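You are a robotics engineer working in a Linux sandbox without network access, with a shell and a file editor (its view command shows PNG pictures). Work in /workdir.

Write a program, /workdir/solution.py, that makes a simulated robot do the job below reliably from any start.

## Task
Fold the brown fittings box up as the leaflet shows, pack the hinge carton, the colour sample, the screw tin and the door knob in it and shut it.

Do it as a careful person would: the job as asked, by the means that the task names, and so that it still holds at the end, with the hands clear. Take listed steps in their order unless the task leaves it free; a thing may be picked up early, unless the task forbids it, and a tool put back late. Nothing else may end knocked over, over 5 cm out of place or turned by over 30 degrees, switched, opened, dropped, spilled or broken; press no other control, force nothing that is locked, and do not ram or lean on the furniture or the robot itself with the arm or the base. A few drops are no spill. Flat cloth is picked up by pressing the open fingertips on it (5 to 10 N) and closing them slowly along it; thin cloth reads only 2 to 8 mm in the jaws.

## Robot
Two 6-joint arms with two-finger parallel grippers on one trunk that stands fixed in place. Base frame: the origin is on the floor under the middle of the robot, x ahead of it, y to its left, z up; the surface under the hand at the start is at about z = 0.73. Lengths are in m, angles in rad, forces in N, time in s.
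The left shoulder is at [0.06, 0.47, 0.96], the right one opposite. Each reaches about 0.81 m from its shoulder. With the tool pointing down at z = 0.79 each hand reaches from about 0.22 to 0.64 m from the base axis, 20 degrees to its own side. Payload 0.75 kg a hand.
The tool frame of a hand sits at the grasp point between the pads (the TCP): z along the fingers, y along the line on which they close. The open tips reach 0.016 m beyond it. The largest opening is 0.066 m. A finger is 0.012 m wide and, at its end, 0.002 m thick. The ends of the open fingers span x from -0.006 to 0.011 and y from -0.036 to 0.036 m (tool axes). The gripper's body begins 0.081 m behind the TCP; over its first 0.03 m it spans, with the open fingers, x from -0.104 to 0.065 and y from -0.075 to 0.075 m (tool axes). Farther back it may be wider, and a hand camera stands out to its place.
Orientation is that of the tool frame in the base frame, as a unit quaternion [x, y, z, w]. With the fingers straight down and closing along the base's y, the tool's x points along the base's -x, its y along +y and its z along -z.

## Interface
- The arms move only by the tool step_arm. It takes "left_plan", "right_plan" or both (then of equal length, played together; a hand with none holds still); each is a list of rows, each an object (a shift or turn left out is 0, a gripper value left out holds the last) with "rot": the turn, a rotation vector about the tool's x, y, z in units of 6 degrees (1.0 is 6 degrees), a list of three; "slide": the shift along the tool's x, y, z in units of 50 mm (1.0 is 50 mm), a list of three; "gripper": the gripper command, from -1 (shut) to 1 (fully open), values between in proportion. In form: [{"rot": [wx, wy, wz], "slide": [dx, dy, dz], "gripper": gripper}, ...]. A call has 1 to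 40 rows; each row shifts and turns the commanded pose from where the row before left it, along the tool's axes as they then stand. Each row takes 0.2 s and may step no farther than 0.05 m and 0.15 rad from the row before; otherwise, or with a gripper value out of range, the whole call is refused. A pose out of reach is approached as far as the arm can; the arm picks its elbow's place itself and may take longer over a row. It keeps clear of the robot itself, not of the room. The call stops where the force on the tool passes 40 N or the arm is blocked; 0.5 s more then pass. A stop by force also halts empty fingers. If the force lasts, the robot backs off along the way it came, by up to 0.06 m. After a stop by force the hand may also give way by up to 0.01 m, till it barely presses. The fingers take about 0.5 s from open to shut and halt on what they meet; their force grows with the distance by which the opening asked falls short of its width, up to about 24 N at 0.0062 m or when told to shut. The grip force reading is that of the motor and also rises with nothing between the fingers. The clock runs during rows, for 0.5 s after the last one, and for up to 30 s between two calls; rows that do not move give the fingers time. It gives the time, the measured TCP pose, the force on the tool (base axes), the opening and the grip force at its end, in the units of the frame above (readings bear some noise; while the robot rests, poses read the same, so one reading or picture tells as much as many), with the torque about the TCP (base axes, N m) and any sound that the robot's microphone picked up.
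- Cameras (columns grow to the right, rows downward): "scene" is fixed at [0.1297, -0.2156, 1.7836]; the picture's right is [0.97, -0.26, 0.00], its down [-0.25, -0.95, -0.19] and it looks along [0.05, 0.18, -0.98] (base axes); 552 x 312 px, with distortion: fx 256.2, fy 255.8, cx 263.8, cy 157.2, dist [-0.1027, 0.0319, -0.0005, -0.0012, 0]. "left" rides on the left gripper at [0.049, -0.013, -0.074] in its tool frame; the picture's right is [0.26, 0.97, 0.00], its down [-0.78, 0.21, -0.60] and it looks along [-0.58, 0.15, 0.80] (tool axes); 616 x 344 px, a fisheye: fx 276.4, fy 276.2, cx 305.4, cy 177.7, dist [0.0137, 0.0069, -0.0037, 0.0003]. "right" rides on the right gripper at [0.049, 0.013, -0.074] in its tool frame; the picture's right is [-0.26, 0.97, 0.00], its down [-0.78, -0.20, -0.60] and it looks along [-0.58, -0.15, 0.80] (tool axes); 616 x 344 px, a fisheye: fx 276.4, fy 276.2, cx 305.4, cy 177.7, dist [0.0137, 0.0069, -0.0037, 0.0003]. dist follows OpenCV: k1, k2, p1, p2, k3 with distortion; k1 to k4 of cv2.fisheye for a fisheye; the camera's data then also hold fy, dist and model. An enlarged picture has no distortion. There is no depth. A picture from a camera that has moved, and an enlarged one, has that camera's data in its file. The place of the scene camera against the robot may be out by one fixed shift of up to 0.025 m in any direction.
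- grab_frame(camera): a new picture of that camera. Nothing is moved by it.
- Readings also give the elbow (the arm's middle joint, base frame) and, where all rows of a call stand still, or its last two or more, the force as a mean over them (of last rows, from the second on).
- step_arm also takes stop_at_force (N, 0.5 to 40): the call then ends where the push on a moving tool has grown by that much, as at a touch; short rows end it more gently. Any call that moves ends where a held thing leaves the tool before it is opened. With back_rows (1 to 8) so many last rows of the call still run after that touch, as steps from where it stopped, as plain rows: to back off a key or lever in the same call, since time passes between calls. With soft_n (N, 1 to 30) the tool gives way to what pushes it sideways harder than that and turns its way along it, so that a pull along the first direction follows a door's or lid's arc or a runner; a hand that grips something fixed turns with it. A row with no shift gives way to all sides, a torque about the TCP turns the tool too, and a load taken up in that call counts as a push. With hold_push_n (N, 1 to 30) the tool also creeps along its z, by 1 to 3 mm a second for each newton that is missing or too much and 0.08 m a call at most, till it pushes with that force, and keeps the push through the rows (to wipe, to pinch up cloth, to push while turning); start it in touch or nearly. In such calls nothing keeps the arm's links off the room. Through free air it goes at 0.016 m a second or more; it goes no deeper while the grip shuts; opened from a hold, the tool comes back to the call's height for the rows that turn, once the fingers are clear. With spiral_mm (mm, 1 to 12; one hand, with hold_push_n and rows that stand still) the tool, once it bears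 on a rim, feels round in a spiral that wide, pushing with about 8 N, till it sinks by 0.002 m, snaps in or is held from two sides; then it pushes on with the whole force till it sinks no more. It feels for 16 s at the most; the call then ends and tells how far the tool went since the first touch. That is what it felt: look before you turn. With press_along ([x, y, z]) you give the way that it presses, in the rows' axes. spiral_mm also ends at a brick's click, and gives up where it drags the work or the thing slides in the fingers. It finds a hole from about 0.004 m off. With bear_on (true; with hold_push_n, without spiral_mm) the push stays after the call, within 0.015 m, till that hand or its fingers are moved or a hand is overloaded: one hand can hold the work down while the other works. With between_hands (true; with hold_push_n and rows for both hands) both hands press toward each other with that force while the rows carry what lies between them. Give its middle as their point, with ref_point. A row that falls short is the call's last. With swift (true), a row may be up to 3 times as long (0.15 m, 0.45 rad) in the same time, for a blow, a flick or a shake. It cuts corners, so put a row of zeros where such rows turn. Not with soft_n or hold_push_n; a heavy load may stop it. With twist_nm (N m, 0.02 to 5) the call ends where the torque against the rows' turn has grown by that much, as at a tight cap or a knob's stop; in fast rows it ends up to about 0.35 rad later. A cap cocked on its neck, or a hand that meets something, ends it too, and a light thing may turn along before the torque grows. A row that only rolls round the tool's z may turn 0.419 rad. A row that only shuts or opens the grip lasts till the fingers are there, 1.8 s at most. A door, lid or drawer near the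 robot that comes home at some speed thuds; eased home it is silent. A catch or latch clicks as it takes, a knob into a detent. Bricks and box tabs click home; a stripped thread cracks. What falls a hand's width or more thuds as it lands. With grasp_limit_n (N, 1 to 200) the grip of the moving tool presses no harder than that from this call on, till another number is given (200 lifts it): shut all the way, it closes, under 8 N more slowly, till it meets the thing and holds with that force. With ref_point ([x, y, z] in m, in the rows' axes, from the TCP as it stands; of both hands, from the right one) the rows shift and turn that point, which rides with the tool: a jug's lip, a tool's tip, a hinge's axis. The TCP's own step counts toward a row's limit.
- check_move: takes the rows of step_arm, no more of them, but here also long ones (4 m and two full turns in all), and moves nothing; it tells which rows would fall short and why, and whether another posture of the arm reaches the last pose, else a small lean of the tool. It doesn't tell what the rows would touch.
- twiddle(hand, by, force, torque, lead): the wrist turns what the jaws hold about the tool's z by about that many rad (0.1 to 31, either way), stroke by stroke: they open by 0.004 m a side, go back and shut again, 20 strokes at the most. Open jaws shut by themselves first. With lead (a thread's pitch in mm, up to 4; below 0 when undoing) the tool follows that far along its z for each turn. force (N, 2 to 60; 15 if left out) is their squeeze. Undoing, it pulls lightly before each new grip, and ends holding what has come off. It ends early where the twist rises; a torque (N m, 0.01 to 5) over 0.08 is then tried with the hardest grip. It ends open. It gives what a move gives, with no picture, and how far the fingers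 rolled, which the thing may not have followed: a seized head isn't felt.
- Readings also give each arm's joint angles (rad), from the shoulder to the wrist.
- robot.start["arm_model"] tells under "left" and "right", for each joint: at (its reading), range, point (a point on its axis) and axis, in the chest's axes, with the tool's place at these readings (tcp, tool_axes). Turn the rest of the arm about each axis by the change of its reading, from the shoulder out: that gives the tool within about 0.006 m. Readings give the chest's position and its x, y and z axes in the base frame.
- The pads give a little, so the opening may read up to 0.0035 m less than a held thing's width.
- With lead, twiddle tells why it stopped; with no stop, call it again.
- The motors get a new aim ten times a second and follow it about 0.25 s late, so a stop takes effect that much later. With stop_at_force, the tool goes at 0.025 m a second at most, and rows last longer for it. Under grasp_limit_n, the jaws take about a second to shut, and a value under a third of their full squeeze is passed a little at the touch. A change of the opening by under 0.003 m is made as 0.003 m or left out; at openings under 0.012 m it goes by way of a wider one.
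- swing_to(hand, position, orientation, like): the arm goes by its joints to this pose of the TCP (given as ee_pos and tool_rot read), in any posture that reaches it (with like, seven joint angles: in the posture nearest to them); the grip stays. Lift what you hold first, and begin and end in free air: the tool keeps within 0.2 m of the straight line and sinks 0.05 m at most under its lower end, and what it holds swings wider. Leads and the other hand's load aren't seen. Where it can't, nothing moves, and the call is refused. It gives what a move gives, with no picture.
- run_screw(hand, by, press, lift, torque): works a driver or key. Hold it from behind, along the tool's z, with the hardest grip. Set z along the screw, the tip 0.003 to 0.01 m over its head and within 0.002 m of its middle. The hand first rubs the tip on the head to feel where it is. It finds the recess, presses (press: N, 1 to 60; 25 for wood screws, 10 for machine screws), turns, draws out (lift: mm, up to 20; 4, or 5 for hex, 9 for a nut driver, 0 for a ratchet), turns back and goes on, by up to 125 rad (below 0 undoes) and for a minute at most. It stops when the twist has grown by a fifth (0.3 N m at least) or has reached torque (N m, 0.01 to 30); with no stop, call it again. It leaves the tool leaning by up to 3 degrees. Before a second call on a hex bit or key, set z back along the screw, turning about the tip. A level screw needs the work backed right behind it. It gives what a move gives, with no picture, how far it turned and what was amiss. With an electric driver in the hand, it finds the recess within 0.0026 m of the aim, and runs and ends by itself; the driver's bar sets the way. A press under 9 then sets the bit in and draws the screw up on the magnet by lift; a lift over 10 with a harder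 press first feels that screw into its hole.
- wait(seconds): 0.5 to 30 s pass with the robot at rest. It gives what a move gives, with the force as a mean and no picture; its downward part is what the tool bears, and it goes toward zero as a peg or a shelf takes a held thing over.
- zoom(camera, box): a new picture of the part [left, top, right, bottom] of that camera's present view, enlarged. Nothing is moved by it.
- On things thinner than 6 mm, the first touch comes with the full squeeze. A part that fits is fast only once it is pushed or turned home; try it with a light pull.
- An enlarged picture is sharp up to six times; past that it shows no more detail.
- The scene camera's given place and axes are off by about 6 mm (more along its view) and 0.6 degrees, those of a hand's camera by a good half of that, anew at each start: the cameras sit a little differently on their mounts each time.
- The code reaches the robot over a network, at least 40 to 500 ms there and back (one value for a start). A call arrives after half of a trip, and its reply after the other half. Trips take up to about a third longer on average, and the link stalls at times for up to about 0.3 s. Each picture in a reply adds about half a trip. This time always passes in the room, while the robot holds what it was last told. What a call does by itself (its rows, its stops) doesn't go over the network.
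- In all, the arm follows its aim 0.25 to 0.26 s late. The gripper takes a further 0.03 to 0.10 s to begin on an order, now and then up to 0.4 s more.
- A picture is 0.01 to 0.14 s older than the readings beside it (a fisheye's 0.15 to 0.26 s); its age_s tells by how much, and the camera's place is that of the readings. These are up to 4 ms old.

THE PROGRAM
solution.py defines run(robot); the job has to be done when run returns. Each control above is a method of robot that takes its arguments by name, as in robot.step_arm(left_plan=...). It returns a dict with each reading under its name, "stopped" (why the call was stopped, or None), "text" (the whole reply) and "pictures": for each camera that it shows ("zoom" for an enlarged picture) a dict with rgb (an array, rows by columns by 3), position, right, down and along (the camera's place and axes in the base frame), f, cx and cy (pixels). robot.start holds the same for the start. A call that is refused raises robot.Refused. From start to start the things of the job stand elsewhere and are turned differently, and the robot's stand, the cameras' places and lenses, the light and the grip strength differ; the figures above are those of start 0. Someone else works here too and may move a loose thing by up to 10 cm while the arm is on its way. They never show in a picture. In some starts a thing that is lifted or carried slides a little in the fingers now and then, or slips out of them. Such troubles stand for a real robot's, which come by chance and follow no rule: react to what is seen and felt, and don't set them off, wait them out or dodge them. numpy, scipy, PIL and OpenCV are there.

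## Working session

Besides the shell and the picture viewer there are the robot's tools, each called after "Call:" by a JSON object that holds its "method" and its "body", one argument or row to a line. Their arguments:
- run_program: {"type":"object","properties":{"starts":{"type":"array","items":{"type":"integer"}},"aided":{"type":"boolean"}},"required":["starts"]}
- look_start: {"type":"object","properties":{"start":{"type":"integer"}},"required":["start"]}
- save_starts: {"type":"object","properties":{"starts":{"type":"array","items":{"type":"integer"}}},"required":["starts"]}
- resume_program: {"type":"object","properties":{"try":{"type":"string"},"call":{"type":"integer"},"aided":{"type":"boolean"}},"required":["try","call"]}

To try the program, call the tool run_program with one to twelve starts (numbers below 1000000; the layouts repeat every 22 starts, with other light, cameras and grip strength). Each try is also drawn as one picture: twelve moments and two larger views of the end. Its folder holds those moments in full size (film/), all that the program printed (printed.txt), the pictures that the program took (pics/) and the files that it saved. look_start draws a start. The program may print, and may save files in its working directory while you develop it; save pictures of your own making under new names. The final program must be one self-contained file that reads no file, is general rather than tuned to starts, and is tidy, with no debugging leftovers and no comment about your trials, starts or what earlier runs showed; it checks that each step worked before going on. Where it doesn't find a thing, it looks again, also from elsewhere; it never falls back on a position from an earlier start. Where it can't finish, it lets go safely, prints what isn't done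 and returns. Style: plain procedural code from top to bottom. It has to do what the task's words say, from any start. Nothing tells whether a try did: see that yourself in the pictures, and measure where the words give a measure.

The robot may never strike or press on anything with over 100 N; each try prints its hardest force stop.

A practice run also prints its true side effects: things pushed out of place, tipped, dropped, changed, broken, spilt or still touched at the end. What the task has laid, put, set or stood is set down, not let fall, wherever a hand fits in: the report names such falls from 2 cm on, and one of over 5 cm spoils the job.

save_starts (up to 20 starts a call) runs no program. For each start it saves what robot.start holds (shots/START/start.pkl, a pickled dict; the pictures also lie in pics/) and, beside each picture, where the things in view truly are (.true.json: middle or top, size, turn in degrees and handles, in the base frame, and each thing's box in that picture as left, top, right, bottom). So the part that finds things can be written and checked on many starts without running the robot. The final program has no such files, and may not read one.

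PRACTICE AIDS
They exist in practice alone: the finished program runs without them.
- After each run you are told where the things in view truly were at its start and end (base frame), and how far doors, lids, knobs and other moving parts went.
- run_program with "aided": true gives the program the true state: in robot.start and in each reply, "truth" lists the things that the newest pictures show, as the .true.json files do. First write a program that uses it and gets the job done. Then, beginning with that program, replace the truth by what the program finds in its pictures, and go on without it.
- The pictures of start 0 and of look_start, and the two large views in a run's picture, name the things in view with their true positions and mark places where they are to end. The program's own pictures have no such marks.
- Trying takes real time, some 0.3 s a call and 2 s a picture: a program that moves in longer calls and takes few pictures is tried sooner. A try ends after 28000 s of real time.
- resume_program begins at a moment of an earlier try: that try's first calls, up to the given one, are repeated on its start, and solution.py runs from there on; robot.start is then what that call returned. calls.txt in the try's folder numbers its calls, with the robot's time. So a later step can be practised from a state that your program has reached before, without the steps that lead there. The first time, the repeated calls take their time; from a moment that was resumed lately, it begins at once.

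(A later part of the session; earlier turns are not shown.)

```bash
cd /workdir && cat src/7_*.py; cat dev/debug.py; cat dev/t3.py
```

```text
# ---------------------------------------------------------------- packing and shutting

def in_box(name):
    u, v, _ = to_box(PLACES[name].centre)
    return abs(u) < 80 and -75 < v < 70


def pack(name):
    """Sets a thing down in the box and tells whether it did.

    A thing that only a leaning hand can reach is first brought nearer. One that has fallen into the box is taken up
    and set down anew, if there is room for the fingers.
    """
    u, leftward = ITEMS[name].place
    goal = from_box((u, leftward * end_of("left"), 0))
    hand, heading, tilt, pose = plan_carry(name, goal, (BOX["heading"], BOX["heading"] + 180), TABLE + CARD, 15)
    grasp = grasp_pose(PLACES[name].centre, heading, tilt)
    if in_box(name) and crowding(grasp, obstacles(name)) > 1.8:
        return True
    if awkwardness(hand, grasp) > 2:
        park(name, free_spot(name))
    elif carry(name, hand, heading, tilt, pose):
        inspect()
        return in_box(name)
    return False


def against_front(hand, v, z):
    """Both open fingertips on the outside of the front wall."""
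    return at((0, v + 4.6, z), upright(hand, 40), width=40)


def under_lid(back, lid, along, tilt, width, gap=0):
    """The upper fingertip on the outer face of the lid."""
    R = across(-tilt)
    point = on_lid(back, lid, along) + slope(back + lid - 90) * (CARD / 2 + gap)
    return at(point, R, fingertip(R, V + UP, width + 2), width)


def astride_hinge(lid):
    """One fingertip behind the upright back wall and the other on the lid."""
    span = (on_lid(90, lid, 45) + slope(lid) * CARD / 2)[1:] - (-88, 34)
    return under_lid(90, lid, 45, heading_of(span), length(span) - 3)


def lid_face(lid, short_by, flap=0, beyond=0):
    """A point, as v and z, on the outside of the lid or its flap, with the back wall upright."""
    return (on_lid(90, lid, 163 - short_by, flap, beyond) + slope(lid + flap) * CARD / 2)[1:]


def astride_flap(lid, share):
    """One fingertip on the lid and the other near the edge of the flap, which it turns in as the share goes to 1."""
    return jaws(lid_face(lid, 0, 45 + 77 * share, 39 - 9 * share), lid_face(lid, 23 + 9 * share))


def bring_lid_over():
    """One hand pushes the back wall upright and the lid most of the way over, the other keeps the box from sliding."""
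    front, back = hand_at(1), hand_at(-1)
    wall, lid = angle_of("back wall"), angle_of("lid")

    def lifting(share, gap=0):
        low = np.clip((90 - wall - lid) / 57, 0, 1) * (1 - share)
        return under_lid(wall + (90 - wall) * share, lid, 40 + 100 * low, 60 + 18 * low, 54 - 34 * low, gap)

    come_close({front: against_front(front, 110, 80), back: above(backed(lifting(0, 25), 100), 40)})
    move({front: [against_front(front, 110, 30), against_front(front, 88, 30)],
          back: [backed(lifting(0, 25), 90), lifting(0, 15)]}, pace=20)
    move({back: [lifting(share) for share in steps(0, 1, 11)]})
    move({back: [under_lid(90, angle, 40 + angle / 13, 60 - angle / 3.7, 54) for angle in steps(min(lid, 60), 66, 11)]
          + [astride_hinge(66)]})
    move({front: [against_front(front, 150, 40), against_front(front, 160, 130)]})
    assume({"back wall": 88, "lid": 58})


def shut_lid():
    """Tucks the flap in behind the front wall and presses the lid down."""
    front, back = hand_at(1), hand_at(-1)
    if angle_of("back wall", "lid") < 150:
        bring_lid_over()
    else:
        come_close({back: backed(astride_hinge(66), 70)})
        move({back: [backed(astride_hinge(66), distance) for distance in (60, 0)]}, pace=10)
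    move({front: route(front, above(astride_flap(56, 0), 70), 190)}, still=2)
    look({"back wall": (78, 94), "lid": (30, 84)})
    lid = min(76, angle_of("back wall", "lid") - 88)
    if lid < 46:
        raise RuntimeError("the lid does not come over")
    move({front: [above(astride_flap(lid, 0), 35)]}, pace=15)
    settle(front)
    move({front: [astride_flap(lid, share) for share in np.linspace(0, 1, 9)]}, pace=8, closing=4, still=2)
    angles = steps(lid, 77, 10)
    move({front: [astride_flap(angle, 1) for angle in angles],
          back: [astride_hinge(max(66, angle - 6)) for angle in angles]}, still=1)
    move({front: [jaws(tip, lid_face(angle, 32)) for tip, angle in (((67, 61), 80), ((74, 62), 82), ((98, 68), 83))],
          back: [astride_hinge(75)]}, pace=3, turning=4, closing=5)
    move({front: [jaws((100, 66 - 14 * t), lid_face(83 + 8 * t, 32)) for t in steps(0, 1, 6)],
          back: [astride_hinge(75 + 13 * t) for t in steps(0, 1, 6)]})
    move({hand: [pressing(aim(hand), -3 * UP)] for hand in HANDS})
    wait(12)
    move({front: [above(aim(front), 60)]}, pace=10)
    move({back: [above(aim(back), 60)]}, pace=10)
    assume({"back wall": 88, "lid": 92, "flap": 85})


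# ---------------------------------------------------------------- the job

def is_covered():
    return angle_of("back wall", "lid") > 125


def bring_to_work_place():
    for _ in range(5):
        if is_covered() or not out_of_place():
            return
        if is_tray():
            carry_box()
        else:
            clear_the_way()
            drag_blank(work_place())
    raise RuntimeError("the box cannot be brought within reach of both hands")


def fold(creases, least, groups, step, *arguments):
    """Takes a step, again if need be, till the creases are seen to stand at least at the angle."""
    for _ in range(6):
        if angle_of(*creases) < least:
            try:
                bring_to_work_place()
                step(*arguments)
            except RuntimeError as trouble:
                recover(trouble)
            inspect(*groups)
    if angle_of(*creases) < least:
        raise RuntimeError(f"the {creases[-1]} does not stay folded")


def lock_front():
    (press_tabs_home if is_tray() else roll_front_over)()


def close_up():
    (shut_lid if angle_of("flap") > 45 or is_covered() else fold_flap)()


def fold_box():
    for s in (-1, 1):
        side, *ears = carried_by(f"{SIDES[s]} side")
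        fold([side], 82, [{side: (0, 96)}] + [{ear: (-46, 4)} for ear in ears], fold_side, s)
    for e, s in itertools.product(ENDS, SIDES):
        ear = f"{SIDES[s]} {ENDS[e]} ear"
        fold([ear], 78, [{ear: (-46, 96)}], fold_ear, s, e)
    fold(["front wall"], 22, [{"front wall": (0, 92)}], raise_front)
    fold(["wall top"], 20, [{"front wall": (8, 72), "wall top": (0, 80)}], bend_wall_top)
    fold(["wall top"], 82, [{"front wall": (22, 92)}], lock_front)
    assume({"front wall": 90})
    fold(["back wall"], 22, [{"back wall": (0, 70), "lid": (-8, 12)}], raise_back)
    for s in SIDES:
        wing = f"{SIDES[s]} wing"
        fold([wing], 90, [{"back wall": (15, 60)}, {wing: (0, 120)}], fold_wing, s)
    fold(["flap"], 45, [{"back wall": (15, 60)}, {"flap": (0, 100)}], fold_flap)


def pack_box():
    for name in ITEMS:
        for _ in range(7):
            try:
                if pack(name):
                    break
            except RuntimeError as trouble:
                recover(trouble)
                retrieve(name)
        if not in_box(name):
            raise RuntimeError(f"the {name} is not in the box")


def shut_box():
    fold(["back wall", "lid"], 173, [{"back wall": (12, 92), "lid": (0, 100)}, {"flap": (-20, 100)}], close_up)


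def run(robot):
    begin(robot)
    undone = ["folding the box", "packing it", "shutting it"]
    try:
        calibrate()
        survey(ITEMS)
        clear_the_way()
        fold_box()
        undone.remove("folding the box")
        pack_box()
        undone.remove("packing it")
        shut_box()
    except (RuntimeError, robot.Refused) as trouble:
        print(f"Not done: {', '.join(undone)}; {trouble}.")
        let_go()

# ================================================================ development only
import pickle, os, sys, time, traceback, base64, zlib
np.set_printoptions(precision=1, suppress=True, linewidth=200)
LOG = open('log.txt', 'w'); DEV = {'n': 0, 'truth': {}, 'rec': 0, 'dry': False, 'cheat': False}
def log(*a): print(*a, file=LOG); LOG.flush()
class Link:
    def __init__(s, r): s.r = r; s.start = r.start; s.Refused = r.Refused; note(r.start)
    def __getattr__(s, k):
        def call(**kw):
            r = getattr(s.r, k)(**kw); DEV['n'] += 1; note(r)
            if k != 'step_arm' and 'heard' in r['text']: log('   !! heard in', k)
            if k == 'step_arm':
                extra = [l for l in r['text'].split('\n') if 'out of reach' in l or not l.startswith(('left', 'right', 'chest', 'time_s', 'stops so far'))]
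                if extra and 'left the tool' not in str(extra): log('   !!', DEV['n'], re.sub(r'\(the readings.*|; the commanded.*|the force on the tool passed its limit', '', str(extra))[:90], *([[f.name + ':%d' % f.lineno for f in traceback.extract_stack()[:-1] if f.name not in ('move', 'g', 'call')][-2:], *[(box_axes().T @ r[h + '_wrist_force']).round() for h in HANDS]] if r['stopped'] or 'out of reach' in r['text'] else []))
            return r
        return call
def note(r):
    DEV['t'] = r.get('time_s', DEV.get('t', 0))
    for t in r.get('truth', []):
        n = t['name'].replace('brown fittings box', '').strip() or 'box'
        DEV['truth'][n] = dict(t, n=DEV['n'])
def true_box(fresh=4):
    T = DEV['truth']
    if 'box' not in T: return None
    b = T['box']; heading = b['yaw'] - 90; c = np.array([*b['centre'][:2], 0.73]) * 1000
    m = np.sign(sin(heading)); ang = {}
    for n, t in T.items():
        if 'now' in t and t['n'] >= DEV['n'] - fresh:
            n = n.replace('lid wing', 'wing').replace('lid flap', 'flap').replace('left', 'far' if m > 0 else 'near').replace('right', 'near' if m > 0 else 'far')
            ang[n] = t['now']
    return {'centre': c, 'heading': heading, 'angles': ang}
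def short(n): return ''.join(w[0] for w in n.split()) if ' ' in n else n
def compare(tag, names=()):
    t = true_box(); s = '#%d t%.0f %s box %.0f %.0f %.1f' % (DEV['n'], DEV['t'], tag, *BOX['centre'][:2], BOX['heading'])
    if t:
        s += ' err %.1f %.1f %.1f ' % (*(BOX['centre'] - t['centre'])[:2], wrapped(BOX['heading'] - t['heading']))
        s += ' '.join('%s=%.0f(%.1f)' % (short(n), BOX['angles'][n], a) for n, a in t['angles'].items() if n in names or abs(a - BOX['angles'][n]) > 4)
    else: s += ' ' + ' '.join('%s=%.0f' % (short(n), BOX['angles'][n]) for n in names)
    log(s); return t
def snapshot(): return dict(ARM=ARM, CAMERA=CAMERA, BOX=BOX, PLACES=PLACES, truth=DEV['truth'], n=DEV['n'], clicks=ROBOT['clicks'], scene={k: v for k, v in ROBOT['link'].start['pictures']['scene'].items() if k != 'rgb'})
def plain(x):
    if isinstance(x, Pose): return ('Pose', tuple(x))
    if isinstance(x, Place): return tuple(x)
    if isinstance(x, dict): return {k: plain(v) for k, v in x.items()}
    return x
def unplain(x):
    if isinstance(x, tuple) and len(x) == 2 and isinstance(x[0], str) and x[0] == 'Pose': return Pose(*x[1])
    if isinstance(x, dict): return {k: unplain(v) for k, v in x.items()}
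    return x
def mark(tag):
    report(tag)
    if DEV['dry']: return
    pickle.dump(plain(snapshot()), open('state_%s.pkl' % tag, 'wb')); log('MARK', tag, 'call', DEV['n'], 't%.0f' % DEV['t'])
def load_state(st):
    st = unplain(st)
    for k in ('ARM', 'CAMERA', 'BOX', 'PLACES'): globals()[k].clear(); globals()[k].update(st[k])
    PLACES.update({n: Place(*(*p, ITEMS[n].size)[:3]) for n, p in PLACES.items()})
    DEV.update(truth=st['truth'], n=st['n']); return st
def restore(robot):
    def off(st): return sum(np.abs(st['ARM'][h]['q'] - st['ARM'][h]['offsets'] - np.array(robot.start[h + '_joint angles'])[[0, 1, 3, 4, 5, 6]]).sum() for h in HANDS)
    st = load_state(min((pickle.loads(base64.b64decode(s)) for s in STATES), key=off)); log('state', st['n']); ROBOT.update(link=robot, reading=robot.start, clicks=st['clicks'])
    robot.start = dict(robot.start, pictures={'scene': dict(st['scene'], rgb=np.zeros((312, 552, 3), np.uint8))})
    if DEV['dry']: move({h: [aim(h)] for h in HANDS})
def rep(tag, h, part=TIP):
    if DEV['dry']: return
    a = aim(h); p = whereabouts(h, part)
    log('  ', tag, h[0], 'tip', p, 'err', p - to_box(a.p + a.R @ part), 'F', (box_axes().T @ reading(h, 'wrist_force')).round(), 'w %.1f' % opening(h))
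_as_picture = as_picture; RAW = []
def as_picture(camera, data):
    p = _as_picture(camera, data)
    if data is not ROBOT['link'].start['pictures']['scene']: RAW.append((camera, data, {k: v for k, v in ROBOT['reading'].items() if 'joint' in k or 'width' in k}))
    del RAW[:-6]; return p
def record(kind, before, count, **more):
    DEV['rec'] += 1
    pics = [(c, dict(d, rgb=cv2.imencode('.png', d['rgb'])[1].tobytes()), r) for c, d, r in RAW[-count:]]
    pickle.dump(dict(state=before, pics=pics, truth=true_box(), things=dict(DEV['truth']), **more), open('rec_%03d_%s.pkl' % (DEV['rec'], kind), 'wb'))
def frozen(): return pickle.loads(pickle.dumps(plain(snapshot())))
_look = look
def look(*groups, hands=HANDS):
    names = [n for g in groups for n in g]
    if DEV['dry']:
        BOX['angles'] = {**BOX['angles'], **{n: DRY[n].pop(0) if len(DRY[n]) > 1 else DRY[n][0] for n in names}}; return
    before = frozen(); RAW.clear()
    try: _look(*groups, hands=hands)
    except RuntimeError as e:
        log('   look failed', e)
        if not DEV['cheat']: record('look', before, 6, groups=groups); raise
    record('look', before, 6, groups=groups); t = compare('look', names)
    if DEV['cheat'] and t:
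        BOX['angles'] = {**BOX['angles'], **t['angles']}
        if length(BOX['centre'] - t['centre']) > 10 or abs(wrapped(BOX['heading'] - t['heading'])) > 2.5: BOX.update(centre=t['centre'], heading=t['heading']); log('   (pose from truth)')
_sighting = sighting
def sighting(hand, first):
    before = frozen(); s = _sighting(hand, first); record('calib', before, 1)
    if s is None: log('   no sighting', hand)
    return s
_spot_item = spot_item
def spot_item(picture, name, middle, radius, fallen=False):
    before = frozen(); ok = _spot_item(picture, name, middle, radius, fallen); t = DEV['truth'].get(name)
    if picture is not DEV.get('pic'): record('item', before, 1, name=name, middle=middle, radius=radius); DEV['pic'] = picture
    if ok: log('   spot', name, picture['camera'], PLACES[name][0][:2], *(('err', PLACES[name][0][:2] - np.array(t['centre'][:2]) * 1000, round(wrapped(PLACES[name][1] - t['yaw'], 180)) * (not is_round(PLACES[name].size))) if t else ()), *([PLACES[name].size, t and t['centre'][2]] if fallen else []))
    return ok
# ---- design-time clearance model
BODY = np.array([[-30, 30, -75, 75, -111, -81], [-35, 35, -35, 35, -200, -111], [-120, -30, -24, 24, -145, -85], [30, 68, -33, 33, -105, -70], [-28, 28, -63, 63, -81, -50]], float)
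GRID = np.vstack([np.stack(np.meshgrid(*[np.linspace(b[2 * i], b[2 * i + 1], 4) for i in range(3)]), -1).reshape(-1, 3) for b in BODY[:4]])
def hand_points(w): return np.vstack([GRID, [[x * (6 + 22 * t), s * (w / 2 + o * (2 + 28 * t)), 16 - 71 * t] for t in np.linspace(0, 1, 5) for s in (1, -1) for x in (1, -1) for o in (0, 1)]])
def watch():
    pts = {h: aim(h).p + hand_points(aim(h).width) @ aim(h).R.T for h in HANDS}; best = 1e9
    for h, o in (HANDS, HANDS[::-1]):
        L = (pts[h] - aim(o).p) @ aim(o).R; d = np.maximum(BODY[None, :, 0::2] - L[:, None], L[:, None] - BODY[None, :, 1::2])
        best = min(best, (length(np.maximum(d, 0)) + np.minimum(d.max(2), 0)).min())
    out = {'hands': best}
    for h in HANDS:
        q = ARM[h]['q']; n = h[0]
        out[n + 'table'] = pts[h][:256, 2].min() - TABLE; out[n + 'plat'] = np.maximum(pts[h][:, 0] - 160, pts[h][:, 2] - 830).min()
        out[n + 'reach'] = 606 - length(to_wrist(h, aim(h))); out[n + 'q4'] = abs(q[4]) * 50
        out.update({n + 'lim%d' % j: 100 * min(q[j] - JOINT_RANGE[j, 0], JOINT_RANGE[j, 1] - q[j]) for j in range(6)})
        if BOX: DEV.setdefault('low', []).append(to_box(pts[h][pts[h][:, 2] < TABLE + 35]))
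    m = DEV.setdefault('min', {})
    for k, v in out.items(): m[k] = min(m.get(k, 1e9), v)
def report(tag):
    if DEV['dry']: log('==', tag, {k: round(v) for k, v in DEV.pop('min', {}).items() if v < 18}, 'rows', DEV.pop('rows', 0))
_move = move
def move(ways, pace=35, turning=8, closing=30, still=0, **options):
    if not DEV['dry']: return _move(ways, pace, turning, closing, still, **options)
    rows = {h: in_rows(aim(h), way, pace, turning, closing) for h, way in ways.items()}; n = max(map(len, rows.values()))
    for i in range(n):
        for h, poses in rows.items():
            pose = poses[min(i, len(poses) - 1)]; q = inverse(h, pose, ARM[h]['q'])
            if np.abs(q - ARM[h]['q']).max() > 0.35: log('   jump', h, q - ARM[h]['q'], [f.name + ':%d' % f.lineno for f in traceback.extract_stack()[-3:-1]], i, n, to_box(pose.p).round(), round(length(to_wrist(h, pose))))
            ARM[h].update(q=q, aim=pose)
        watch()
    DEV['rows'] = DEV.get('rows', 0) + n + still + 3
    ROBOT['reading'] = {h + k: v for h in HANDS for k, v in (('_joint angles', np.insert(ARM[h]['q'] - ARM[h]['offsets'], 2, 0)), ('_grip_width', max(aim(h).width, DEV.get('held', 2)) / 1000), ('_wrist_force', np.zeros(3)), ('_grasp_force', 10))}
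_wait = wait
def wait(seconds):
    if not DEV['dry']: _wait(seconds)
def run(robot):
    try: trial(robot if DEV['dry'] else Link(robot))
    except Exception: log(traceback.format_exc()[-900:])
    log('END t%.0f calls %d cpu %.0f' % (DEV.get('t', 0), DEV['n'], time.process_time()))

def traced(name, tag=None):
    f = globals()[name]
    def g(*a, **k):
        label = name + ''.join('_%s' % str(x).replace(' ', '') for x in a if isinstance(x, (int, str)) and x not in HANDS)
        if not DEV['dry']:
            DEV['marks'] = DEV.get('marks', 0) + 1; pickle.dump(plain(snapshot()), open('state_%d.pkl' % DEV['n'], 'wb')); log('>>', label, 'call', DEV['n'], 't%.0f' % DEV['t'])
        return f(*a, **k)
    globals()[name] = g
for _n in ('park', 'lay_flat', 'retrieve', 'drag_blank', 'fold_side', 'fold_ear', 'bend_wall_top', 'raise_front', 'roll_front_over', 'press_tabs_home', 'raise_back', 'carry_box', 'fold_wing', 'fold_flap', 'pack', 'shut_lid'): traced(_n)
_print = print
def print(*a, **k):
    if 'file' not in k and __name__ != 'solution_offline' and 'link' in ROBOT and not DEV['dry']: _print('PRINT', str(a[0])[:60], file=LOG); LOG.flush()
    _print(*a, **k)
def peek(tag, names, h=None, part=TIP):
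    if DEV['dry'] or 'truth' not in ROBOT['link'].start: return
    ROBOT['link'].grab_frame(camera='scene'); t = true_box(0)
    log('   peek', tag, *['%s=%.0f' % (short(n), t['angles'][n]) for n in names if t and n in t['angles']], *(('tip', whereabouts(h, part)) if h else ()))
def trial(robot):
    final_run(robot)
```

```bash
cd /workdir && cat src/4_*.py; cat src/5_*.py
```

```text
# ---------------------------------------------------------------- finding the box and calibrating

WORK_MIDDLE = np.array([440.0, 0.0, TABLE])

# Where each hand looks at its own end of the blank: u, v toward that end, distance, tilt, sway and twist.
CALIBRATION_VIEWS = ((0, 10, 330, 0, 5, 0), (-60, 30, 230, -10, -12, -60), (-50, 30, 230, 10, 0, -135),
                     (70, 30, 210, 20, 25, -70), (-20, 50, 200, 15, 45, 20), (70, 30, 220, 20, 15, 80),
                     (-60, 30, 210, 0, 10, 125), (-80, 40, 200, -15, 30, 40))


def begin(robot):
    ROBOT.update(link=robot, reading=robot.start, clicks=0)
    CAMERA["scene"] = {"error": np.zeros(6)}
    BOX.clear()
    PLACES.clear()
    for hand in HANDS:
        ARM[hand] = {"offsets": np.zeros(6)}
        restart_from_here(hand, OPEN)
        tool, camera = actual(hand), given_camera(robot.start["pictures"][hand])
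        CAMERA[hand] = {"mount": Pose(tool.R.T @ (camera.p - tool.p), tool.R.T @ camera.R)}


def stand_aside(choice=0):
    """Takes both hands back to where they hide least from the scene camera, or to the next best place."""
    eye = given_camera(ROBOT["link"].start["pictures"]["scene"]).p

    def hiding(hand, pose):
        view = {"position": eye, "spheres": arm_spheres(hand, inverse(hand, pose), OPEN)}
        return round(behind_robot(view, plane_grid(WORK_MIDDLE, 260, 20)).mean(), 1)

    ways = {}
    for hand in HANDS:
        points = np.array([(70.0, 190, 1010), (200, 480, 1010)]) * (1, side_of(hand), 1)
        poses = [Pose(point, natural(hand, point), OPEN) for point in points]
        ways[hand] = route(hand, sorted(poses, key=lambda pose: hiding(hand, pose))[choice], 260)
    move(ways)


def in_sight(distance):
    """The point of the tool's frame, at a distance from the hand's camera, that the fingers do not hide."""
    return np.array([49 - 0.36 * distance, 0, distance - 74])


def align_scene_camera(picture):
    """Corrects the scene camera so that it shows the blank where BOX has it."""
    given = given_camera(ROBOT["link"].start["pictures"]["scene"])
    fit_model([picture], dict(BOX), NAMES, {}, (20, 12, 8, 5, 3, 2), (0.01, 0.01, 0.01), (15, 0.6))
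    CAMERA["scene"]["error"] = np.array([*(picture["position"] - given.p),
                                         *rotation_vector(picture["axes"] @ given.R.T)])


def find_blank():
    """Finds the flat blank with the scene camera."""
    for choice in (0, 1, 0):
        stand_aside(choice)
        box = {"centre": WORK_MIDDLE, "heading": 1.0, "angles": dict.fromkeys(NAMES[1:], 0.0)}
        box = search_box(zoom_on(WORK_MIDDLE + np.outer((1, -1), 330 * V), 260), box, 300, range(0, 360, 3))
        picture = zoom_on(np.vstack(outlines(box)), 45)
        try:
            learn_colours(picture, box)
        except RuntimeError:
            continue
        fit_model([picture], box, NAMES, {}, (20, 12, 8, 5, 3), (30, 30, 5), (10, 0.3))
        if matches([picture], box, NAMES):
            BOX.update(box)
            return align_scene_camera(picture)
    raise RuntimeError("the flat box is not to be found")


def sighting(hand, first):
    """The hand camera's pose against the blank as its picture shows it, with a weighting. None if unclear."""
    picture, box = take(hand), dict(BOX)
    if first:
        box = search_box(picture, box, 70, range(-8, 9, 2))
        learn_colours(picture, box)
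    information = fit_model([picture], box, NAMES, {}, (30, 20, 12, 8, 5, 3, 2), (0.01, 0.01, 0.01), (15, 3))
    if not matches([picture], box, NAMES):
        return None
    covariance = np.linalg.inv(information[3:, 3:]) + np.diag(np.repeat((0.5, 0.12), 3) ** 2)
    back = turn(UP, -box["heading"])
    return (hand, picture["joints"], Pose(back @ (picture["position"] - box["centre"]), back @ picture["axes"]),
            np.linalg.cholesky(np.linalg.inv(covariance)).T)


def adjust_arms(sightings, box, mounts):
    """Finds the joint offsets, camera mounts and place of the blank that best explain the sightings."""
    play = np.array([20, 20, 2] + ([0.015, 0.01, 0.015, 0.035, 0.035, 0.035] + [3] * 3 + [0.35] * 3) * 2)

    def unpacked(x):
        values = dict(zip(HANDS, (x * play)[3:].reshape(2, 12)))
        return (box["centre"] + (*(x * play)[:2], 0), box["heading"] + x[2] * play[2],
                {hand: (y[:6], Pose(mounts[hand].p + y[6:9], rotation(y[9:]) @ mounts[hand].R))
                 for hand, y in values.items()})

    def misfit(x):
        centre, heading, arms = unpacked(x)
        errors, ahead = [x], turn(UP, heading)
        for hand, q, seen, weighting in sightings:
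            camera = hand_camera(hand, q, *arms[hand])
            error = weighting @ (*(camera.p - centre - ahead @ seen.p), *rotation_vector(camera.R @ (ahead @ seen.R).T))
            errors.append(error / (1 + error @ error / 25) ** 0.35)
        return np.concatenate(errors)

    centre, heading, arms = unpacked(least_squares(misfit, np.zeros(len(play)), ftol=1e-5).x)
    BOX.update(centre=centre, heading=heading)
    for hand, (offsets, mount) in arms.items():
        q = ARM[hand]["q"] + offsets - ARM[hand]["offsets"]
        ARM[hand].update(offsets=offsets, q=q, aim=forward(hand, q)._replace(width=aim(hand).width))
        CAMERA[hand]["mount"] = mount


def calibration_pose(hand, u, v, distance, tilt, sway, twist):
    target = from_box((u, 110 + v if end_of(hand) > 0 else -230 - v, 0))
    R = natural(hand, target) @ turn(V, -tilt) @ turn(U, sway * side_of(hand)) @ turn(UP, twist * side_of(hand))
    return raised(hand, Pose(target - R @ in_sight(distance), R, OPEN), 80)


def calibrate():
    """Learns from views of the flat blank how far the arms and cameras lie from where they are read."""
    mounts = {hand: CAMERA[hand]["mount"] for hand in HANDS}
    for _ in range(3):
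        find_blank()
        box, sightings = dict(BOX), []
        for view in CALIBRATION_VIEWS:
            poses = {hand: calibration_pose(hand, *view) for hand in HANDS}
            poses = {hand: pose for hand, pose in poses.items() if awkwardness(hand, pose) < 1}
            if poses:
                move({hand: route(hand, pose, 80) for hand, pose in poses.items()}, still=2)
                seen = [sighting(hand, all(s[0] != hand for s in sightings)) for hand in poses]
                sightings += filter(None, seen)
                adjust_arms(sightings, box, mounts)
        stand_aside()
        picture = zoom_on(np.vstack(outlines(box)), 45)
        if matches([picture], box, NAMES) and all(sum(s[0] == hand for s in sightings) >= 5 for hand in HANDS):
            ahead = turn(UP, BOX["heading"] - box["heading"])
            picture.update(position=BOX["centre"] + ahead @ (picture["position"] - box["centre"]),
                           axes=ahead @ picture["axes"])
            return align_scene_camera(picture)
    raise RuntimeError("the cameras and arms cannot be brought to agree")


# ---------------------------------------------------------------- finding the things to pack

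# Size, colour, gripping force, and the place in the box: away from the robot and toward its left.
Item = namedtuple("Item", "size colour force place")
ITEMS = {"hinge carton": Item((82, 46, 23), "blue", 10, (36, -25)),
         "colour sample": Item((66, 44, 18), "black", 10, (-36, -32)),
         "screw tin": Item((43, 43, 21), "red", 12, (-36, 36)),
         "door knob": Item((30, 30, 23), "brass", 12, (36, 42))}

# Where a thing is, and its length, width and height as it rests there.
Place = namedtuple("Place", "centre heading size")


def is_round(size):
    return size[0] == size[1]


def ways_to_rest(name):
    """The sizes of a thing that lies flat and, unless it is round, that stands on its edge or on its end."""
    long, wide, high = flat = ITEMS[name].size
    return [flat] if is_round(flat) else [flat, (long, high, wide), (wide, high, long)]


def footprint(centre, heading, size):
    if is_round(size):
        return centre + np.array([level(a) for a in range(0, 360, 20)]) * size[0] / 2
    corners = np.array([(1, 1, 0), (-1, 1, 0), (-1, -1, 0), (1, -1, 0)]) * size / 2
    return centre + corners @ turn(UP, -heading)


def likeness(colours, kind):
    """From 0 to 1, how far each of the colours is of the kind."""
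    red, green, blue = cv2.split(colours)
    warm, yellow = (red - green) / (red + green + 8), (green - blue) / (green + blue + 8)
    cold = (blue - red) / (blue + red + 8)
    light = np.log(colours.mean(2) + 8)
    measure = {"blue": (cold - 0.08) / 0.12, "red": (warm - yellow - 0.08) / 0.1, "brass": (yellow - warm - 0.18) / 0.1,
               "black": np.minimum((np.percentile(light, 75) - light - 0.2) / 0.25, (0.2 - np.abs(cold)) / 0.06)}
    return np.clip(measure[kind], 0, 1)


def search_item(picture, name, size, middle, radius, cell):
    """How well a thing matches the picture at its best within a radius of a point, and its place there."""
    middle, window = np.array([*middle[:2], TABLE + size[2] / 2]), 75
    grid = plane_grid(middle, radius + window, cell)
    like = likeness(sampled(picture["colour"], project(picture, grid)), ITEMS[name].colour)
    allowed = (length(grid - middle) <= radius) & (grid[..., 0] > 190) & ~behind_robot(picture, grid)
    best = -1.0, Place(middle, 0.0, size)
    for heading in [0] if is_round(size) else np.arange(0, 180, 3 * cell):
        layers = [footprint(middle + UP * size[2] * t, heading, size) for t in np.linspace(-0.5, 0.5, 9)]
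        mask = shadow_mask(picture, layers, middle, window, cell)
        rim = mask & grown(1 - mask, 9 / cell)
        score = mean_under(like, rim) - mean_under(like, grown(mask, 9 / cell) - mask)
        if ITEMS[name].colour == "black":  # it bears a white label
            label = shadow_mask(picture, [middle + (layers[-1] - middle) * (0.35, 0.35, 1)], middle, window, cell)
            score -= 0.3 * mean_under(like, label)
        score = np.where(allowed, score, -1)
        if score.max() > best[0]:
            best = score.max(), Place(grid.reshape(-1, 3)[score.argmax()], float(heading), size)
    return best


def spot_item(picture, name, middle, radius, fallen=False):
    """Notes in PLACES where the picture shows the thing, if it does. Unless it has fallen, it lies flat."""
    found = []
    for size in ways_to_rest(name) if fallen else [ITEMS[name].size]:
        rough = search_item(picture, name, size, middle, radius, 3)[1]
        found.append(search_item(picture, name, size, rough.centre, 12, 1))
    score, place = max(found, key=lambda match: match[0])
    seen = score > (0.2 if is_round(place.size) else 0.45)
    if seen:
        PLACES[name] = place
    return seen


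def view_from_above(middle):
    """A picture from the nearer hand, held high over a place on the table."""
    hand = HANDS[int(middle[1] < 0)]
    R = natural(hand, middle)
    move({hand: route(hand, raised(hand, Pose(middle - R @ in_sight(400), R, OPEN), 260), 260)}, still=2)
    return take(hand)


def survey(names):
    """Looks for things all over the table: with the scene camera, then from elsewhere with the hands'."""
    stand_aside()
    missing = list(names)
    for y in (300, -370, 0):
        middle = WORK_MIDDLE + y * V
        picture = zoom_on(middle[None], 300) if missing else None
        missing = [name for name in missing if not spot_item(picture, name, middle, 310)]
    for y, x in itertools.product((400, 150, -150, -450), (330, 550)):
        if missing:
            middle = np.array([x, y, TABLE])
            picture = view_from_above(middle)
            missing = [name for name in missing if not spot_item(picture, name, middle, 220)]
            stand_aside()
    if missing:
        raise RuntimeError(f"not to be found: {', '.join(missing)}")


# ---------------------------------------------------------------- carrying things

HAND_BLOCKS = np.array([[-120, -75, -145, 68, 75, -70], [-28, -63, -70, 28, 63, -35], [-15, -47, -35, 15, 47, 16]])
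HANDS_ROOM = np.array([(-75, 350, 0), (-160, 60, 0), (-160, -60, 0), (160, -60, 0), (160, 60, 0), (110, 350, 0)])
FROM_ABOVE = {"position": WORK_MIDDLE + 1e6 * UP}


def work_place():
    """The box as it lies best for both hands."""
    sign = np.sign(sin(BOX["heading"]))
    return {**BOX, "centre": np.array([392, 36 * sign, TABLE]), "heading": 92 * sign}


def on_the_way(goal, share):
    return {**BOX, "centre": BOX["centre"] + share * (goal["centre"] - BOX["centre"]),
            "heading": BOX["heading"] + share * wrapped(goal["heading"] - BOX["heading"])}


def room_left(points):
    """How far points lie from the part of the table that the box and the hands will sweep."""
    goal = work_place()
    polygons = [outline for share in np.linspace(0, 1, 15) for outline in outlines(on_the_way(goal, share))]
    mask = shadow_mask(FROM_ABOVE, polygons + [from_box(HANDS_ROOM, goal)], WORK_MIDDLE, 700, 5)
    cells = np.clip(np.round((points - WORK_MIDDLE)[..., :2] / 5 + 140), 0, 280).astype(int)
    return 5 * cv2.distanceTransform(1 - mask, cv2.DIST_L2, 5)[cells[..., 1], cells[..., 0]]


def half_size(name):
    return length(footprint(np.zeros(3), 0, ITEMS[name].size)).max()


def obstacles(name):
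    """Points on the raised panels of the box and on the other things."""
    corners = [np.linspace(outline, np.roll(outline, 1, axis=0), 8).reshape(-1, 3) for outline in outlines(BOX)]
    points = np.vstack(corners + [footprint(*PLACES[thing]) for thing in PLACES if thing != name])
    return points[points[:, 2] > TABLE + 8]


def crowding(pose, points):
    """Grows from 0 as the open hand comes near any of the points or the table, or reaches beyond the work."""
    local = ((points - pose.p) @ pose.R)[:, None]
    outside = np.maximum(HAND_BLOCKS[:, :3] - local, local - HAND_BLOCKS[:, 3:]).max(2)
    body = HAND_CORNERS @ pose.R.T + pose.p
    return (max(0, 15 - outside.min(initial=15)) / 8 + max(0, TABLE + 35 - body[:, 2].min()) / 4
            + max(0, body[:, 0].max() - 650) / 40)


def grasp_pose(centre, heading, tilt, floor=TABLE):
    """Jaws round a thing, closing across the heading and leaning along it."""
    R = frame(level(heading) * sin(tilt) - UP * cos(tilt), level(heading))
    return Pose(np.array([*centre[:2], floor + 4 + 6 * (abs(sin(tilt)) + cos(tilt))]) - 10 * R[:, 2], R)


def plan_carry(name, goal, goal_headings, floor, most_tilt):
    """The hand, its heading and tilt at the thing, and its pose at the goal that are least awkward."""
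    centre, heading, size = PLACES[name]
    points, plans = obstacles(name), []
    for hand, tilt in itertools.product(HANDS, range(-most_tilt, most_tilt + 1, 5)):
        picks = {h: grasp_pose(centre, h, tilt) for h in heading + np.arange(0, 360, 20 if is_round(size) else 180)}
        costs = {h: awkwardness(hand, pose) + crowding(pose, points) + abs(inverse(hand, pose)[5]) / 20
                 for h, pose in picks.items()}
        best = min(costs, key=costs.get)
        for pose in (grasp_pose(goal, h, tilt, floor) for h in goal_headings):
            cost = awkwardness(hand, pose) + abs(inverse(hand, pose)[5]) / 20 + abs(tilt) / 50
            plans.append((costs[best] + cost + (floor == TABLE) * crowding(pose, points), hand, best, tilt, pose))
    return min(plans, key=lambda plan: plan[0])[1:]


def free_height(hand):
    """The height at which a hand passes over its end of the box."""
    names = carried_by("back wall") if end_of(hand) < 0 else ["far side", "near side", "inner wall"]
    return 45 + max(outline[:, 2].max() - TABLE for name, outline in zip(NAMES, outlines(BOX)) if name in names)


def holds(hand, name):
    """Whether the jaws stand as wide as the thing. A round thing may be held any way up."""
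    size = ITEMS[name].size
    return (10 if is_round(size) else size[1] - 7) < opening(hand) < size[1] + 5


def pick_up(name, hand, heading, tilt):
    """Comes down on the thing, looking on the way, and grips it. False if it has to be planned anew."""
    for distance in (110, 45):
        before = PLACES[name]
        pose = within_reach(hand, backed(grasp_pose(before.centre, heading, tilt), distance))._replace(width=OPEN)
        move({hand: route(hand, pose, max(100, free_height(hand))) if distance > 100 else [pose]}, still=2)
        if not spot_item(take(hand), name, before.centre, 130):
            raise RuntimeError(f"the {name} is not where it was")
        turned = wrapped(PLACES[name].heading - before.heading, 180)
        if length(PLACES[name].centre - before.centre) > 25 or abs(turned) > 15:
            return False
        heading += turned
    pose = within_reach(hand, grasp_pose(PLACES[name].centre, heading, tilt))
    move({hand: [backed(pose, 26)]}, pace=15, grasp_limit_n=ITEMS[name].force)
    settle(hand)
    move({hand: [pose]}, pace=7)
    grip(hand, 0, closing=OPEN, still=6)
    if not holds(hand, name):
        raise RuntimeError(f"the {name} was missed")
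    return True


def set_down(name, hand, pose):
    """Carries the thing to the pose, lets go of it there and looks whether it stays."""
    height = free_height(hand)
    way = route(hand, within_reach(hand, above(pose, 60)), height)
    for part in (way[:1], way[1:], [above(pose, 12)]):
        move({hand: part}, pace=25, carrying=True)
        if not holds(hand, name):
            raise RuntimeError(f"the {name} slipped out of the fingers")
    settle(hand)
    move({hand: [pose._replace(force=-2 * UP)]}, pace=4, still=1)
    grip(hand, min(OPEN, opening(hand) + 11), closing=5)
    move({hand: [above(pose, 60), within_reach(hand, backed(pose, 110))._replace(width=OPEN)]}, pace=20, still=2)
    goal = pose.p + 10 * pose.R[:, 2]
    if not spot_item(take(hand), name, goal, 30):
        raise RuntimeError(f"the {name} is not where it was put")


def bare_table(picture, grid):
    """Where in the grid the picture shows nothing but the table."""
    pixels = project(picture, grid)
    light, brown = sampled(picture["light"], pixels), sampled(picture["brown"], pixels)
    bare = (np.abs(brown - CAMERA[picture["camera"]]["table"]) < 0.08) & (light > 0) & ~behind_robot(picture, grid)
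    return bare & (np.abs(light - np.median(light[bare] if bare.any() else 0)) < 0.3)


def free_spot(name):
    """The nearest bare place for a thing that is within easy reach and out of the way of the work."""
    centre, size = PLACES[name].centre, half_size(name)
    others = [PLACES[thing].centre for thing in PLACES if thing != name]
    middle = np.array([450, 330 * np.sign(centre[1]), TABLE])
    grid = plane_grid(middle, 260, 5)
    stand_aside()
    bare = bare_table(zoom_on(middle[None], 260), grid) | bare_table(view_from_above(middle), grid)
    bare |= length(grid - centre) < size + 15
    disc = np.uint8(length(plane_grid(np.zeros(3), size + 15, 5)) < size + 15)
    known = [point[1] for point in (*others, centre, *np.vstack(outlines(BOX)))]
    x, y = grid[..., 0], grid[..., 1]
    shortfalls = (size + 25 - room_left(grid), size + 65 - np.min([length(grid - p) for p in others], axis=0),
                  np.hypot(x - 60, np.abs(y) - 470) - 570, 3 * (min(345, centre[0]) - x), x - 590,
                  y - max(320, *known), min(-420, *known) - y, 100 * (0.95 - mean_under(np.float32(bare), disc)))
    cost = np.maximum(0, shortfalls).sum(0) + length(grid - centre) / 30
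    return grid.reshape(-1, 3)[cost.argmin()]


def carry(name, hand, heading, tilt, pose):
    """Takes a thing to the pose and tells whether it did. If something is in the way there, it is put back."""
    if not pick_up(name, hand, heading, tilt):
        return False
    origin = aim(hand)
    try:
        set_down(name, hand, pose)
    except RuntimeError:
        if aim(hand).width == 0:
            PLACES[name] = PLACES[name]._replace(centre=actual(hand).p)
            if holds(hand, name):
                set_down(name, hand, origin)
        raise
    move({hand: [raised(hand, aim(hand), 100)]})
    return True


def park(name, goal):
    carry(name, *plan_carry(name, goal, range(0, 360, 30), TABLE, 45))


def let_go():
    """Eases off, opens both hands a little where they are and lifts them clear."""
    for distance in (50, 20, 0):
        with contextlib.suppress(RuntimeError):
            move({hand: [aim(hand)._replace(force=NO_FORCE), above(actual(hand), 2)] for hand in HANDS}, pace=6)
            widths = {hand: min(OPEN, opening(hand) + 12) for hand in HANDS}
            move({hand: [aim(hand)._replace(width=width)] for hand, width in widths.items()}, closing=6, still=2)
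            clear = {hand: within_reach(hand, backed(aim(hand), distance)) for hand in HANDS}
            return move({hand: [pose, raised(hand, pose, 120)] for hand, pose in clear.items()}, pace=15)


def recover(trouble):
    print(f"{trouble}; looking again")
    let_go()


def lay_flat(name):
    """Tips a thing that stands on its edge over, with shut fingertips against its top."""
    centre, heading, (_, thin, high) = PLACES[name]
    points, plans = obstacles(name), []
    for hand, push, facing in itertools.product(HANDS, (heading + 90, heading - 90), (heading, heading + 180)):
        R, landing = frame(-UP, level(facing)), centre + (thin + high) / 2 * level(push)
        way = [within_reach(hand, Pose(centre + ahead * level(push) + (high / 2 + rise) * UP, R, 0))
               for ahead, rise in ((-thin / 2 - 20, 1), (-thin / 2 - 4, 1), (thin / 2 + 12, 11))]
        cost = sum(awkwardness(hand, pose) + crowding(pose, points) for pose in way)
        cost += length(landing - WORK_MIDDLE) / 100 - length(points - landing).min(initial=60) / 8
        plans.append((cost, hand, way))
    _, hand, way = min(plans, key=lambda plan: plan[0])
    move({hand: route(hand, above(way[0], 50), max(110, free_height(hand)))}, grasp_limit_n=FULL_GRIP)
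    move({hand: way[:1]}, pace=15)
    settle(hand)
    move({hand: way[1:] + [above(way[-1], 20)]}, pace=5)


def retrieve(name):
    """Looks for a thing round the place where it was last known, then all over the table, and has it lie flat."""
    for _ in range(5):
        stand_aside()
        last = np.array([*PLACES[name].centre[:2], TABLE])
        scene = zoom_on(last[None], 200)
        if not any(spot_item(picture, name, last, 150, fallen=True) for picture in (view_from_above(last), scene)):
            survey([name])
        if PLACES[name].size == ITEMS[name].size:
            return stand_aside()
        lay_flat(name)
    raise RuntimeError(f"the {name} does not come to lie flat")


def clear_the_way():
    """Sets aside whatever lies where the box is to be folded, as far as there is a better place for it."""
    for name in list(ITEMS) * 4:
        room = room_left(PLACES[name].centre)
        if room < half_size(name) + 12 and room_left(goal := free_spot(name)) > room + 8:
            try:
                park(name, goal)
            except RuntimeError as trouble:
                recover(trouble)
                retrieve(name)


# ---------------------------------------------------------------- keeping the box in place

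def resting(hand):
    """Over the hand's end of the box, with its camera on it."""
    point = (-20, 235, 150) if end_of(hand) > 0 else (-20, -235, max(150, free_height(hand)))
    return at(point, upright(hand, 15), width=OPEN)


def rest(*hands):
    move({hand: route(hand, resting(hand), max(110, free_height(hand))) for hand in hands or HANDS}, still=2)


def inspect(*groups):
    """Looks at the box with the hands at rest, and if that fails with them out of the way."""
    rest()
    try:
        look(*groups)
    except RuntimeError:
        stand_aside()
        look(*groups, hands=())
        rest()


def come_close(poses):
    """Brings the hands to their poses and looks whether the box still lies where it did."""
    before = from_box((0, 100, 0)), from_box((0, -100, 0))
    ways = {hand: route(hand, pose, max(100, free_height(hand))) for hand, pose in poses.items()}
    move(ways, still=2, grasp_limit_n=FULL_GRIP)
    look()
    if max(length(from_box((0, 100, 0)) - before[0]), length(from_box((0, -100, 0)) - before[1])) > 20:
        raise RuntimeError("the box has moved")


def out_of_place():
    goal = work_place()
    shift = goal["centre"] - BOX["centre"]
    play = 0.6 if is_tray() else 1
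    return max(abs(shift[0] + 3) / 15, abs(shift[1]) / 22, abs(wrapped(goal["heading"] - BOX["heading"])) / 5) > play


def dragging(hand, goal, share, down=0, pull=0):
    """Shut fingertips on the base or the lid, so far along the box's way to the goal."""
    flat = 0, 40 if end_of(hand) > 0 else -215, CARD
    point, ahead = (from_box(flat, on_the_way(goal, share + t)) for t in (0, 0.01))
    pose = within_reach(hand, Pose(point + 16 * UP, natural(hand, point), 0, pull * unit(ahead - point) - down * UP))
    return pose._replace(p=pose.p + UP * 6 * length(pose.R[:2, 2]))


def drag_blank(goal):
    """Slides the box to the goal under the fingertips of both hands. The one with the longer way presses harder."""
    come_close({hand: above(dragging(hand, goal, 0), 70) for hand in HANDS})
    first = {hand: dragging(hand, goal, 0) for hand in HANDS}
    way = {hand: length(dragging(hand, goal, 1).p - pose.p) + 1 for hand, pose in first.items()}
    down = {hand: 4 + 10 * way[hand] / max(way.values()) for hand in HANDS}
    move({hand: [above(pose, 10)] for hand, pose in first.items()})
    move({hand: [pose, pressing(pose, -down[hand] * UP)] for hand, pose in first.items()}, pace=4, still=1)
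    shares = steps(0, 1, int(max(way.values()) / 7) + 3)
    move({hand: [dragging(hand, goal, share, down[hand], min(0.6 * down[hand], way[hand])) for share in shares]
          for hand in HANDS}, still=2)
    move({hand: [actual(hand)._replace(force=-2 * UP)] for hand in HANDS}, still=1)
    move({hand: [above(aim(hand), 12)] for hand in HANDS}, pace=6)
    BOX.update(centre=goal["centre"], heading=goal["heading"])
    inspect()
```

```bash
cd /workdir && grep -n -E "raise_front|bend_wall|roll_front|press_tabs|look|!!|PRINT" runs/094_start169/log.txt | sed -n '18,60p' | cut -c1-220; echo; grep -n -E "raise_front|bend_wall|roll_front|press_tabs|look|!!|PRINT" runs/094_start172/log.txt | sed -n '18,60p' | cut -c1-220
```

```text
37:#231 t455 look box 391 -38 -92.8 err 4.6 4.1 0.2 fbe=90(90.0)
39:#235 t464 look box 391 -38 -92.7 err 5.2 3.9 0.3 
40:#248 t500 look box 390 -37 -92.4 err 4.6 5.0 0.6 nbe=90(89.5)
41:>> raise_front call 248 t500
42:#252 t507 look box 391 -38 -92.5 err 5.8 4.5 0.5 
43:#267 t540 look box 392 -35 -92.2 err 5.2 4.5 0.8 fw=46(43.6)
44:>> bend_wall_top call 267 t540
45:#271 t548 look box 392 -36 -92.2 err 5.1 4.1 0.8 
46:#285 t580 look box 391 -34 -92.2 err 4.8 4.7 0.8 wt=33(31.9) fw=40(39.1)
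47:>> roll_front_over call 285 t580
48:#289 t589 look box 391 -35 -92.2 err 4.5 4.2 0.8 
49:#304 t622 look box 390 -34 -92.3 err 4.2 4.6 0.7 fw=90(89.8)
50:>> press_tabs_home call 304 t622
51:#308 t626 look box 390 -35 -92.3 err 4.0 4.5 0.7 
52:#318 t643 look box 390 -35 -92.4 err 3.7 4.3 0.6 
53:   look failed the box is not to be seen
54:PRINT the box is not to be seen; looking again
55:   look failed the box is not to be seen
56:   look failed the box is not to be seen
57:PRINT Not done: folding the box, packing it, shutting it; the box 

33:#203 t377 look box 394 35 93.0 err 1.8 -3.5 -1.0 
34:#217 t412 look box 393 35 92.7 err 2.5 -3.3 -0.3 nbe=92(88.8)
35:>> raise_front call 217 t412
36:#221 t418 look box 392 35 92.6 err 1.4 -3.2 -0.4 
37:#235 t448 look box 395 34 92.0 err 3.4 -3.5 -1.0 fw=59(43.8)
38:>> bend_wall_top call 235 t448
39:#240 t453 look box 394 34 92.3 err 1.7 -3.5 -0.7 fw=59(43.8)
40:#254 t484 look box 395 35 92.1 err 2.2 -2.8 -0.9 fw=8(33.4) wt=72(-0.1)
41:>> roll_front_over call 254 t484
42:#258 t492 look box 395 35 92.0 err 1.9 -3.3 -1.0 fw=7(33.4) wt=71(-0.1)
43:   !! 263 ['stopped in row 5 (left hand):  at 40 N  ['lock_front:1948', 'roll_front_over:1640'] [ 4. -1. -1.] [-1. -2.  5.]
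44:PRINT a move was stopped: stopped in row 5 (left hand): the force 
45:#271 t513 look box 404 -22 85.0 err 1.9 -1.7 0.0 fw=23(49.2) wt=72(1.4)
47:#276 t522 look box 404 -23 85.0 err 1.6 -2.8 -0.0 fw=22(49.2) wt=71(1.4)
48:#285 t537 look box 399 34 90.4 err 3.0 -3.2 -0.6 fw=23(47.8) wt=72(1.3)
49:>> roll_front_over call 285 t537
50:#289 t543 look box 398 34 90.4 err 1.8 -3.3 -0.6 fw=23(47.8) wt=72(1.3)
51:   !! 294 ['stopped in row 6 (left hand):  at 40 N  ['lock_front:1948', 'roll_front_over:1640'] [ 5. -1. -1.] [-1. -2.  5.]
52:PRINT a move was stopped: stopped in row 6 (left hand): the force 
53:   look failed the box is not to be seen
54:#305 t572 look box 404 -21 83.9 err 2.5 -4.0 -0.1 fw=93(50.9) wt=72(1.4)
56:#310 t584 look box 403 -20 83.9 err 2.1 -2.7 -0.1 fw=93(50.9) wt=71(1.4)
57:#319 t598 look box 400 35 90.2 err 3.1 -3.6 -0.8 fw=95(49.5) wt=71(1.3)
58:>> roll_front_over call 319 t598
59:#323 t604 look box 399 36 90.1 err 2.0 -2.8 -0.9 fw=93(49.5) wt=70(1.3)
60:   !! 328 ['stopped in row 6 (left hand):  at 40 N  ['lock_front:1948', 'roll_front_over:1640'] [ 4. -0. -0.] [-2. -3.  4.]
61:PRINT a move was stopped: stopped in row 6 (left hand): the force 
62:   look failed the box is not to be seen
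63:#339 t633 look box 405 -20 83.8 err 2.1 -3.4 -0.2 fw=93(51.5) wt=70(1.4)
65:#344 t644 look box 404 -20 83.8 err 1.2 -2.8 -0.2 fw=93(51.5) wt=70(1.4)
66:#353 t658 look box 399 36 90.3 err 3.3 -2.8 -0.7 fw=95(50.1) wt=70(1.3)
67:>> roll_front_over call 353 t658
68:#357 t664 look box 398 36 90.2 err 2.2 -2.5 -0.8 fw=94(50.1) wt=69(1.3)
69:   !! 362 ['stopped in row 6 (left hand):  at 40 N  ['lock_front:1948', 'roll_front_over:1640'] [ 5. -2. -1.] [-2. -2.  5.]
70:PRINT a move was stopped: stopped in row 6 (left hand): the force 
71:   look failed the box is not to be seen
72:#373 t693 look box 404 -18 83.7 err 2.0 -3.4 -0.3 fw=91(51.7) wt=70(1.4)
74:#378 t704 look box 403 -18 83.7 err 1.3 -2.8 -0.3 fw=91(51.7) wt=70(1.4)
75:#388 t718 look box 399 37 90.4 err 2.2 -3.4 -0.6 fw=91(50.3) wt=70(1.3)
76:>> roll_front_over call 388 t718
77:#392 t724 look box 398 37 90.3 err 1.4 -3.2 -0.7 fw=90(50.3) wt=69(1.3)
78:   !! 397 ['stopped in row 5 (left hand):  at 40 N  ['lock_front:1948', 'roll_front_over:1640'] [4. 0. 1.] [-3. -2.  5.]
79:PRINT a move was stopped: stopped in row 5 (left hand): the force 
```

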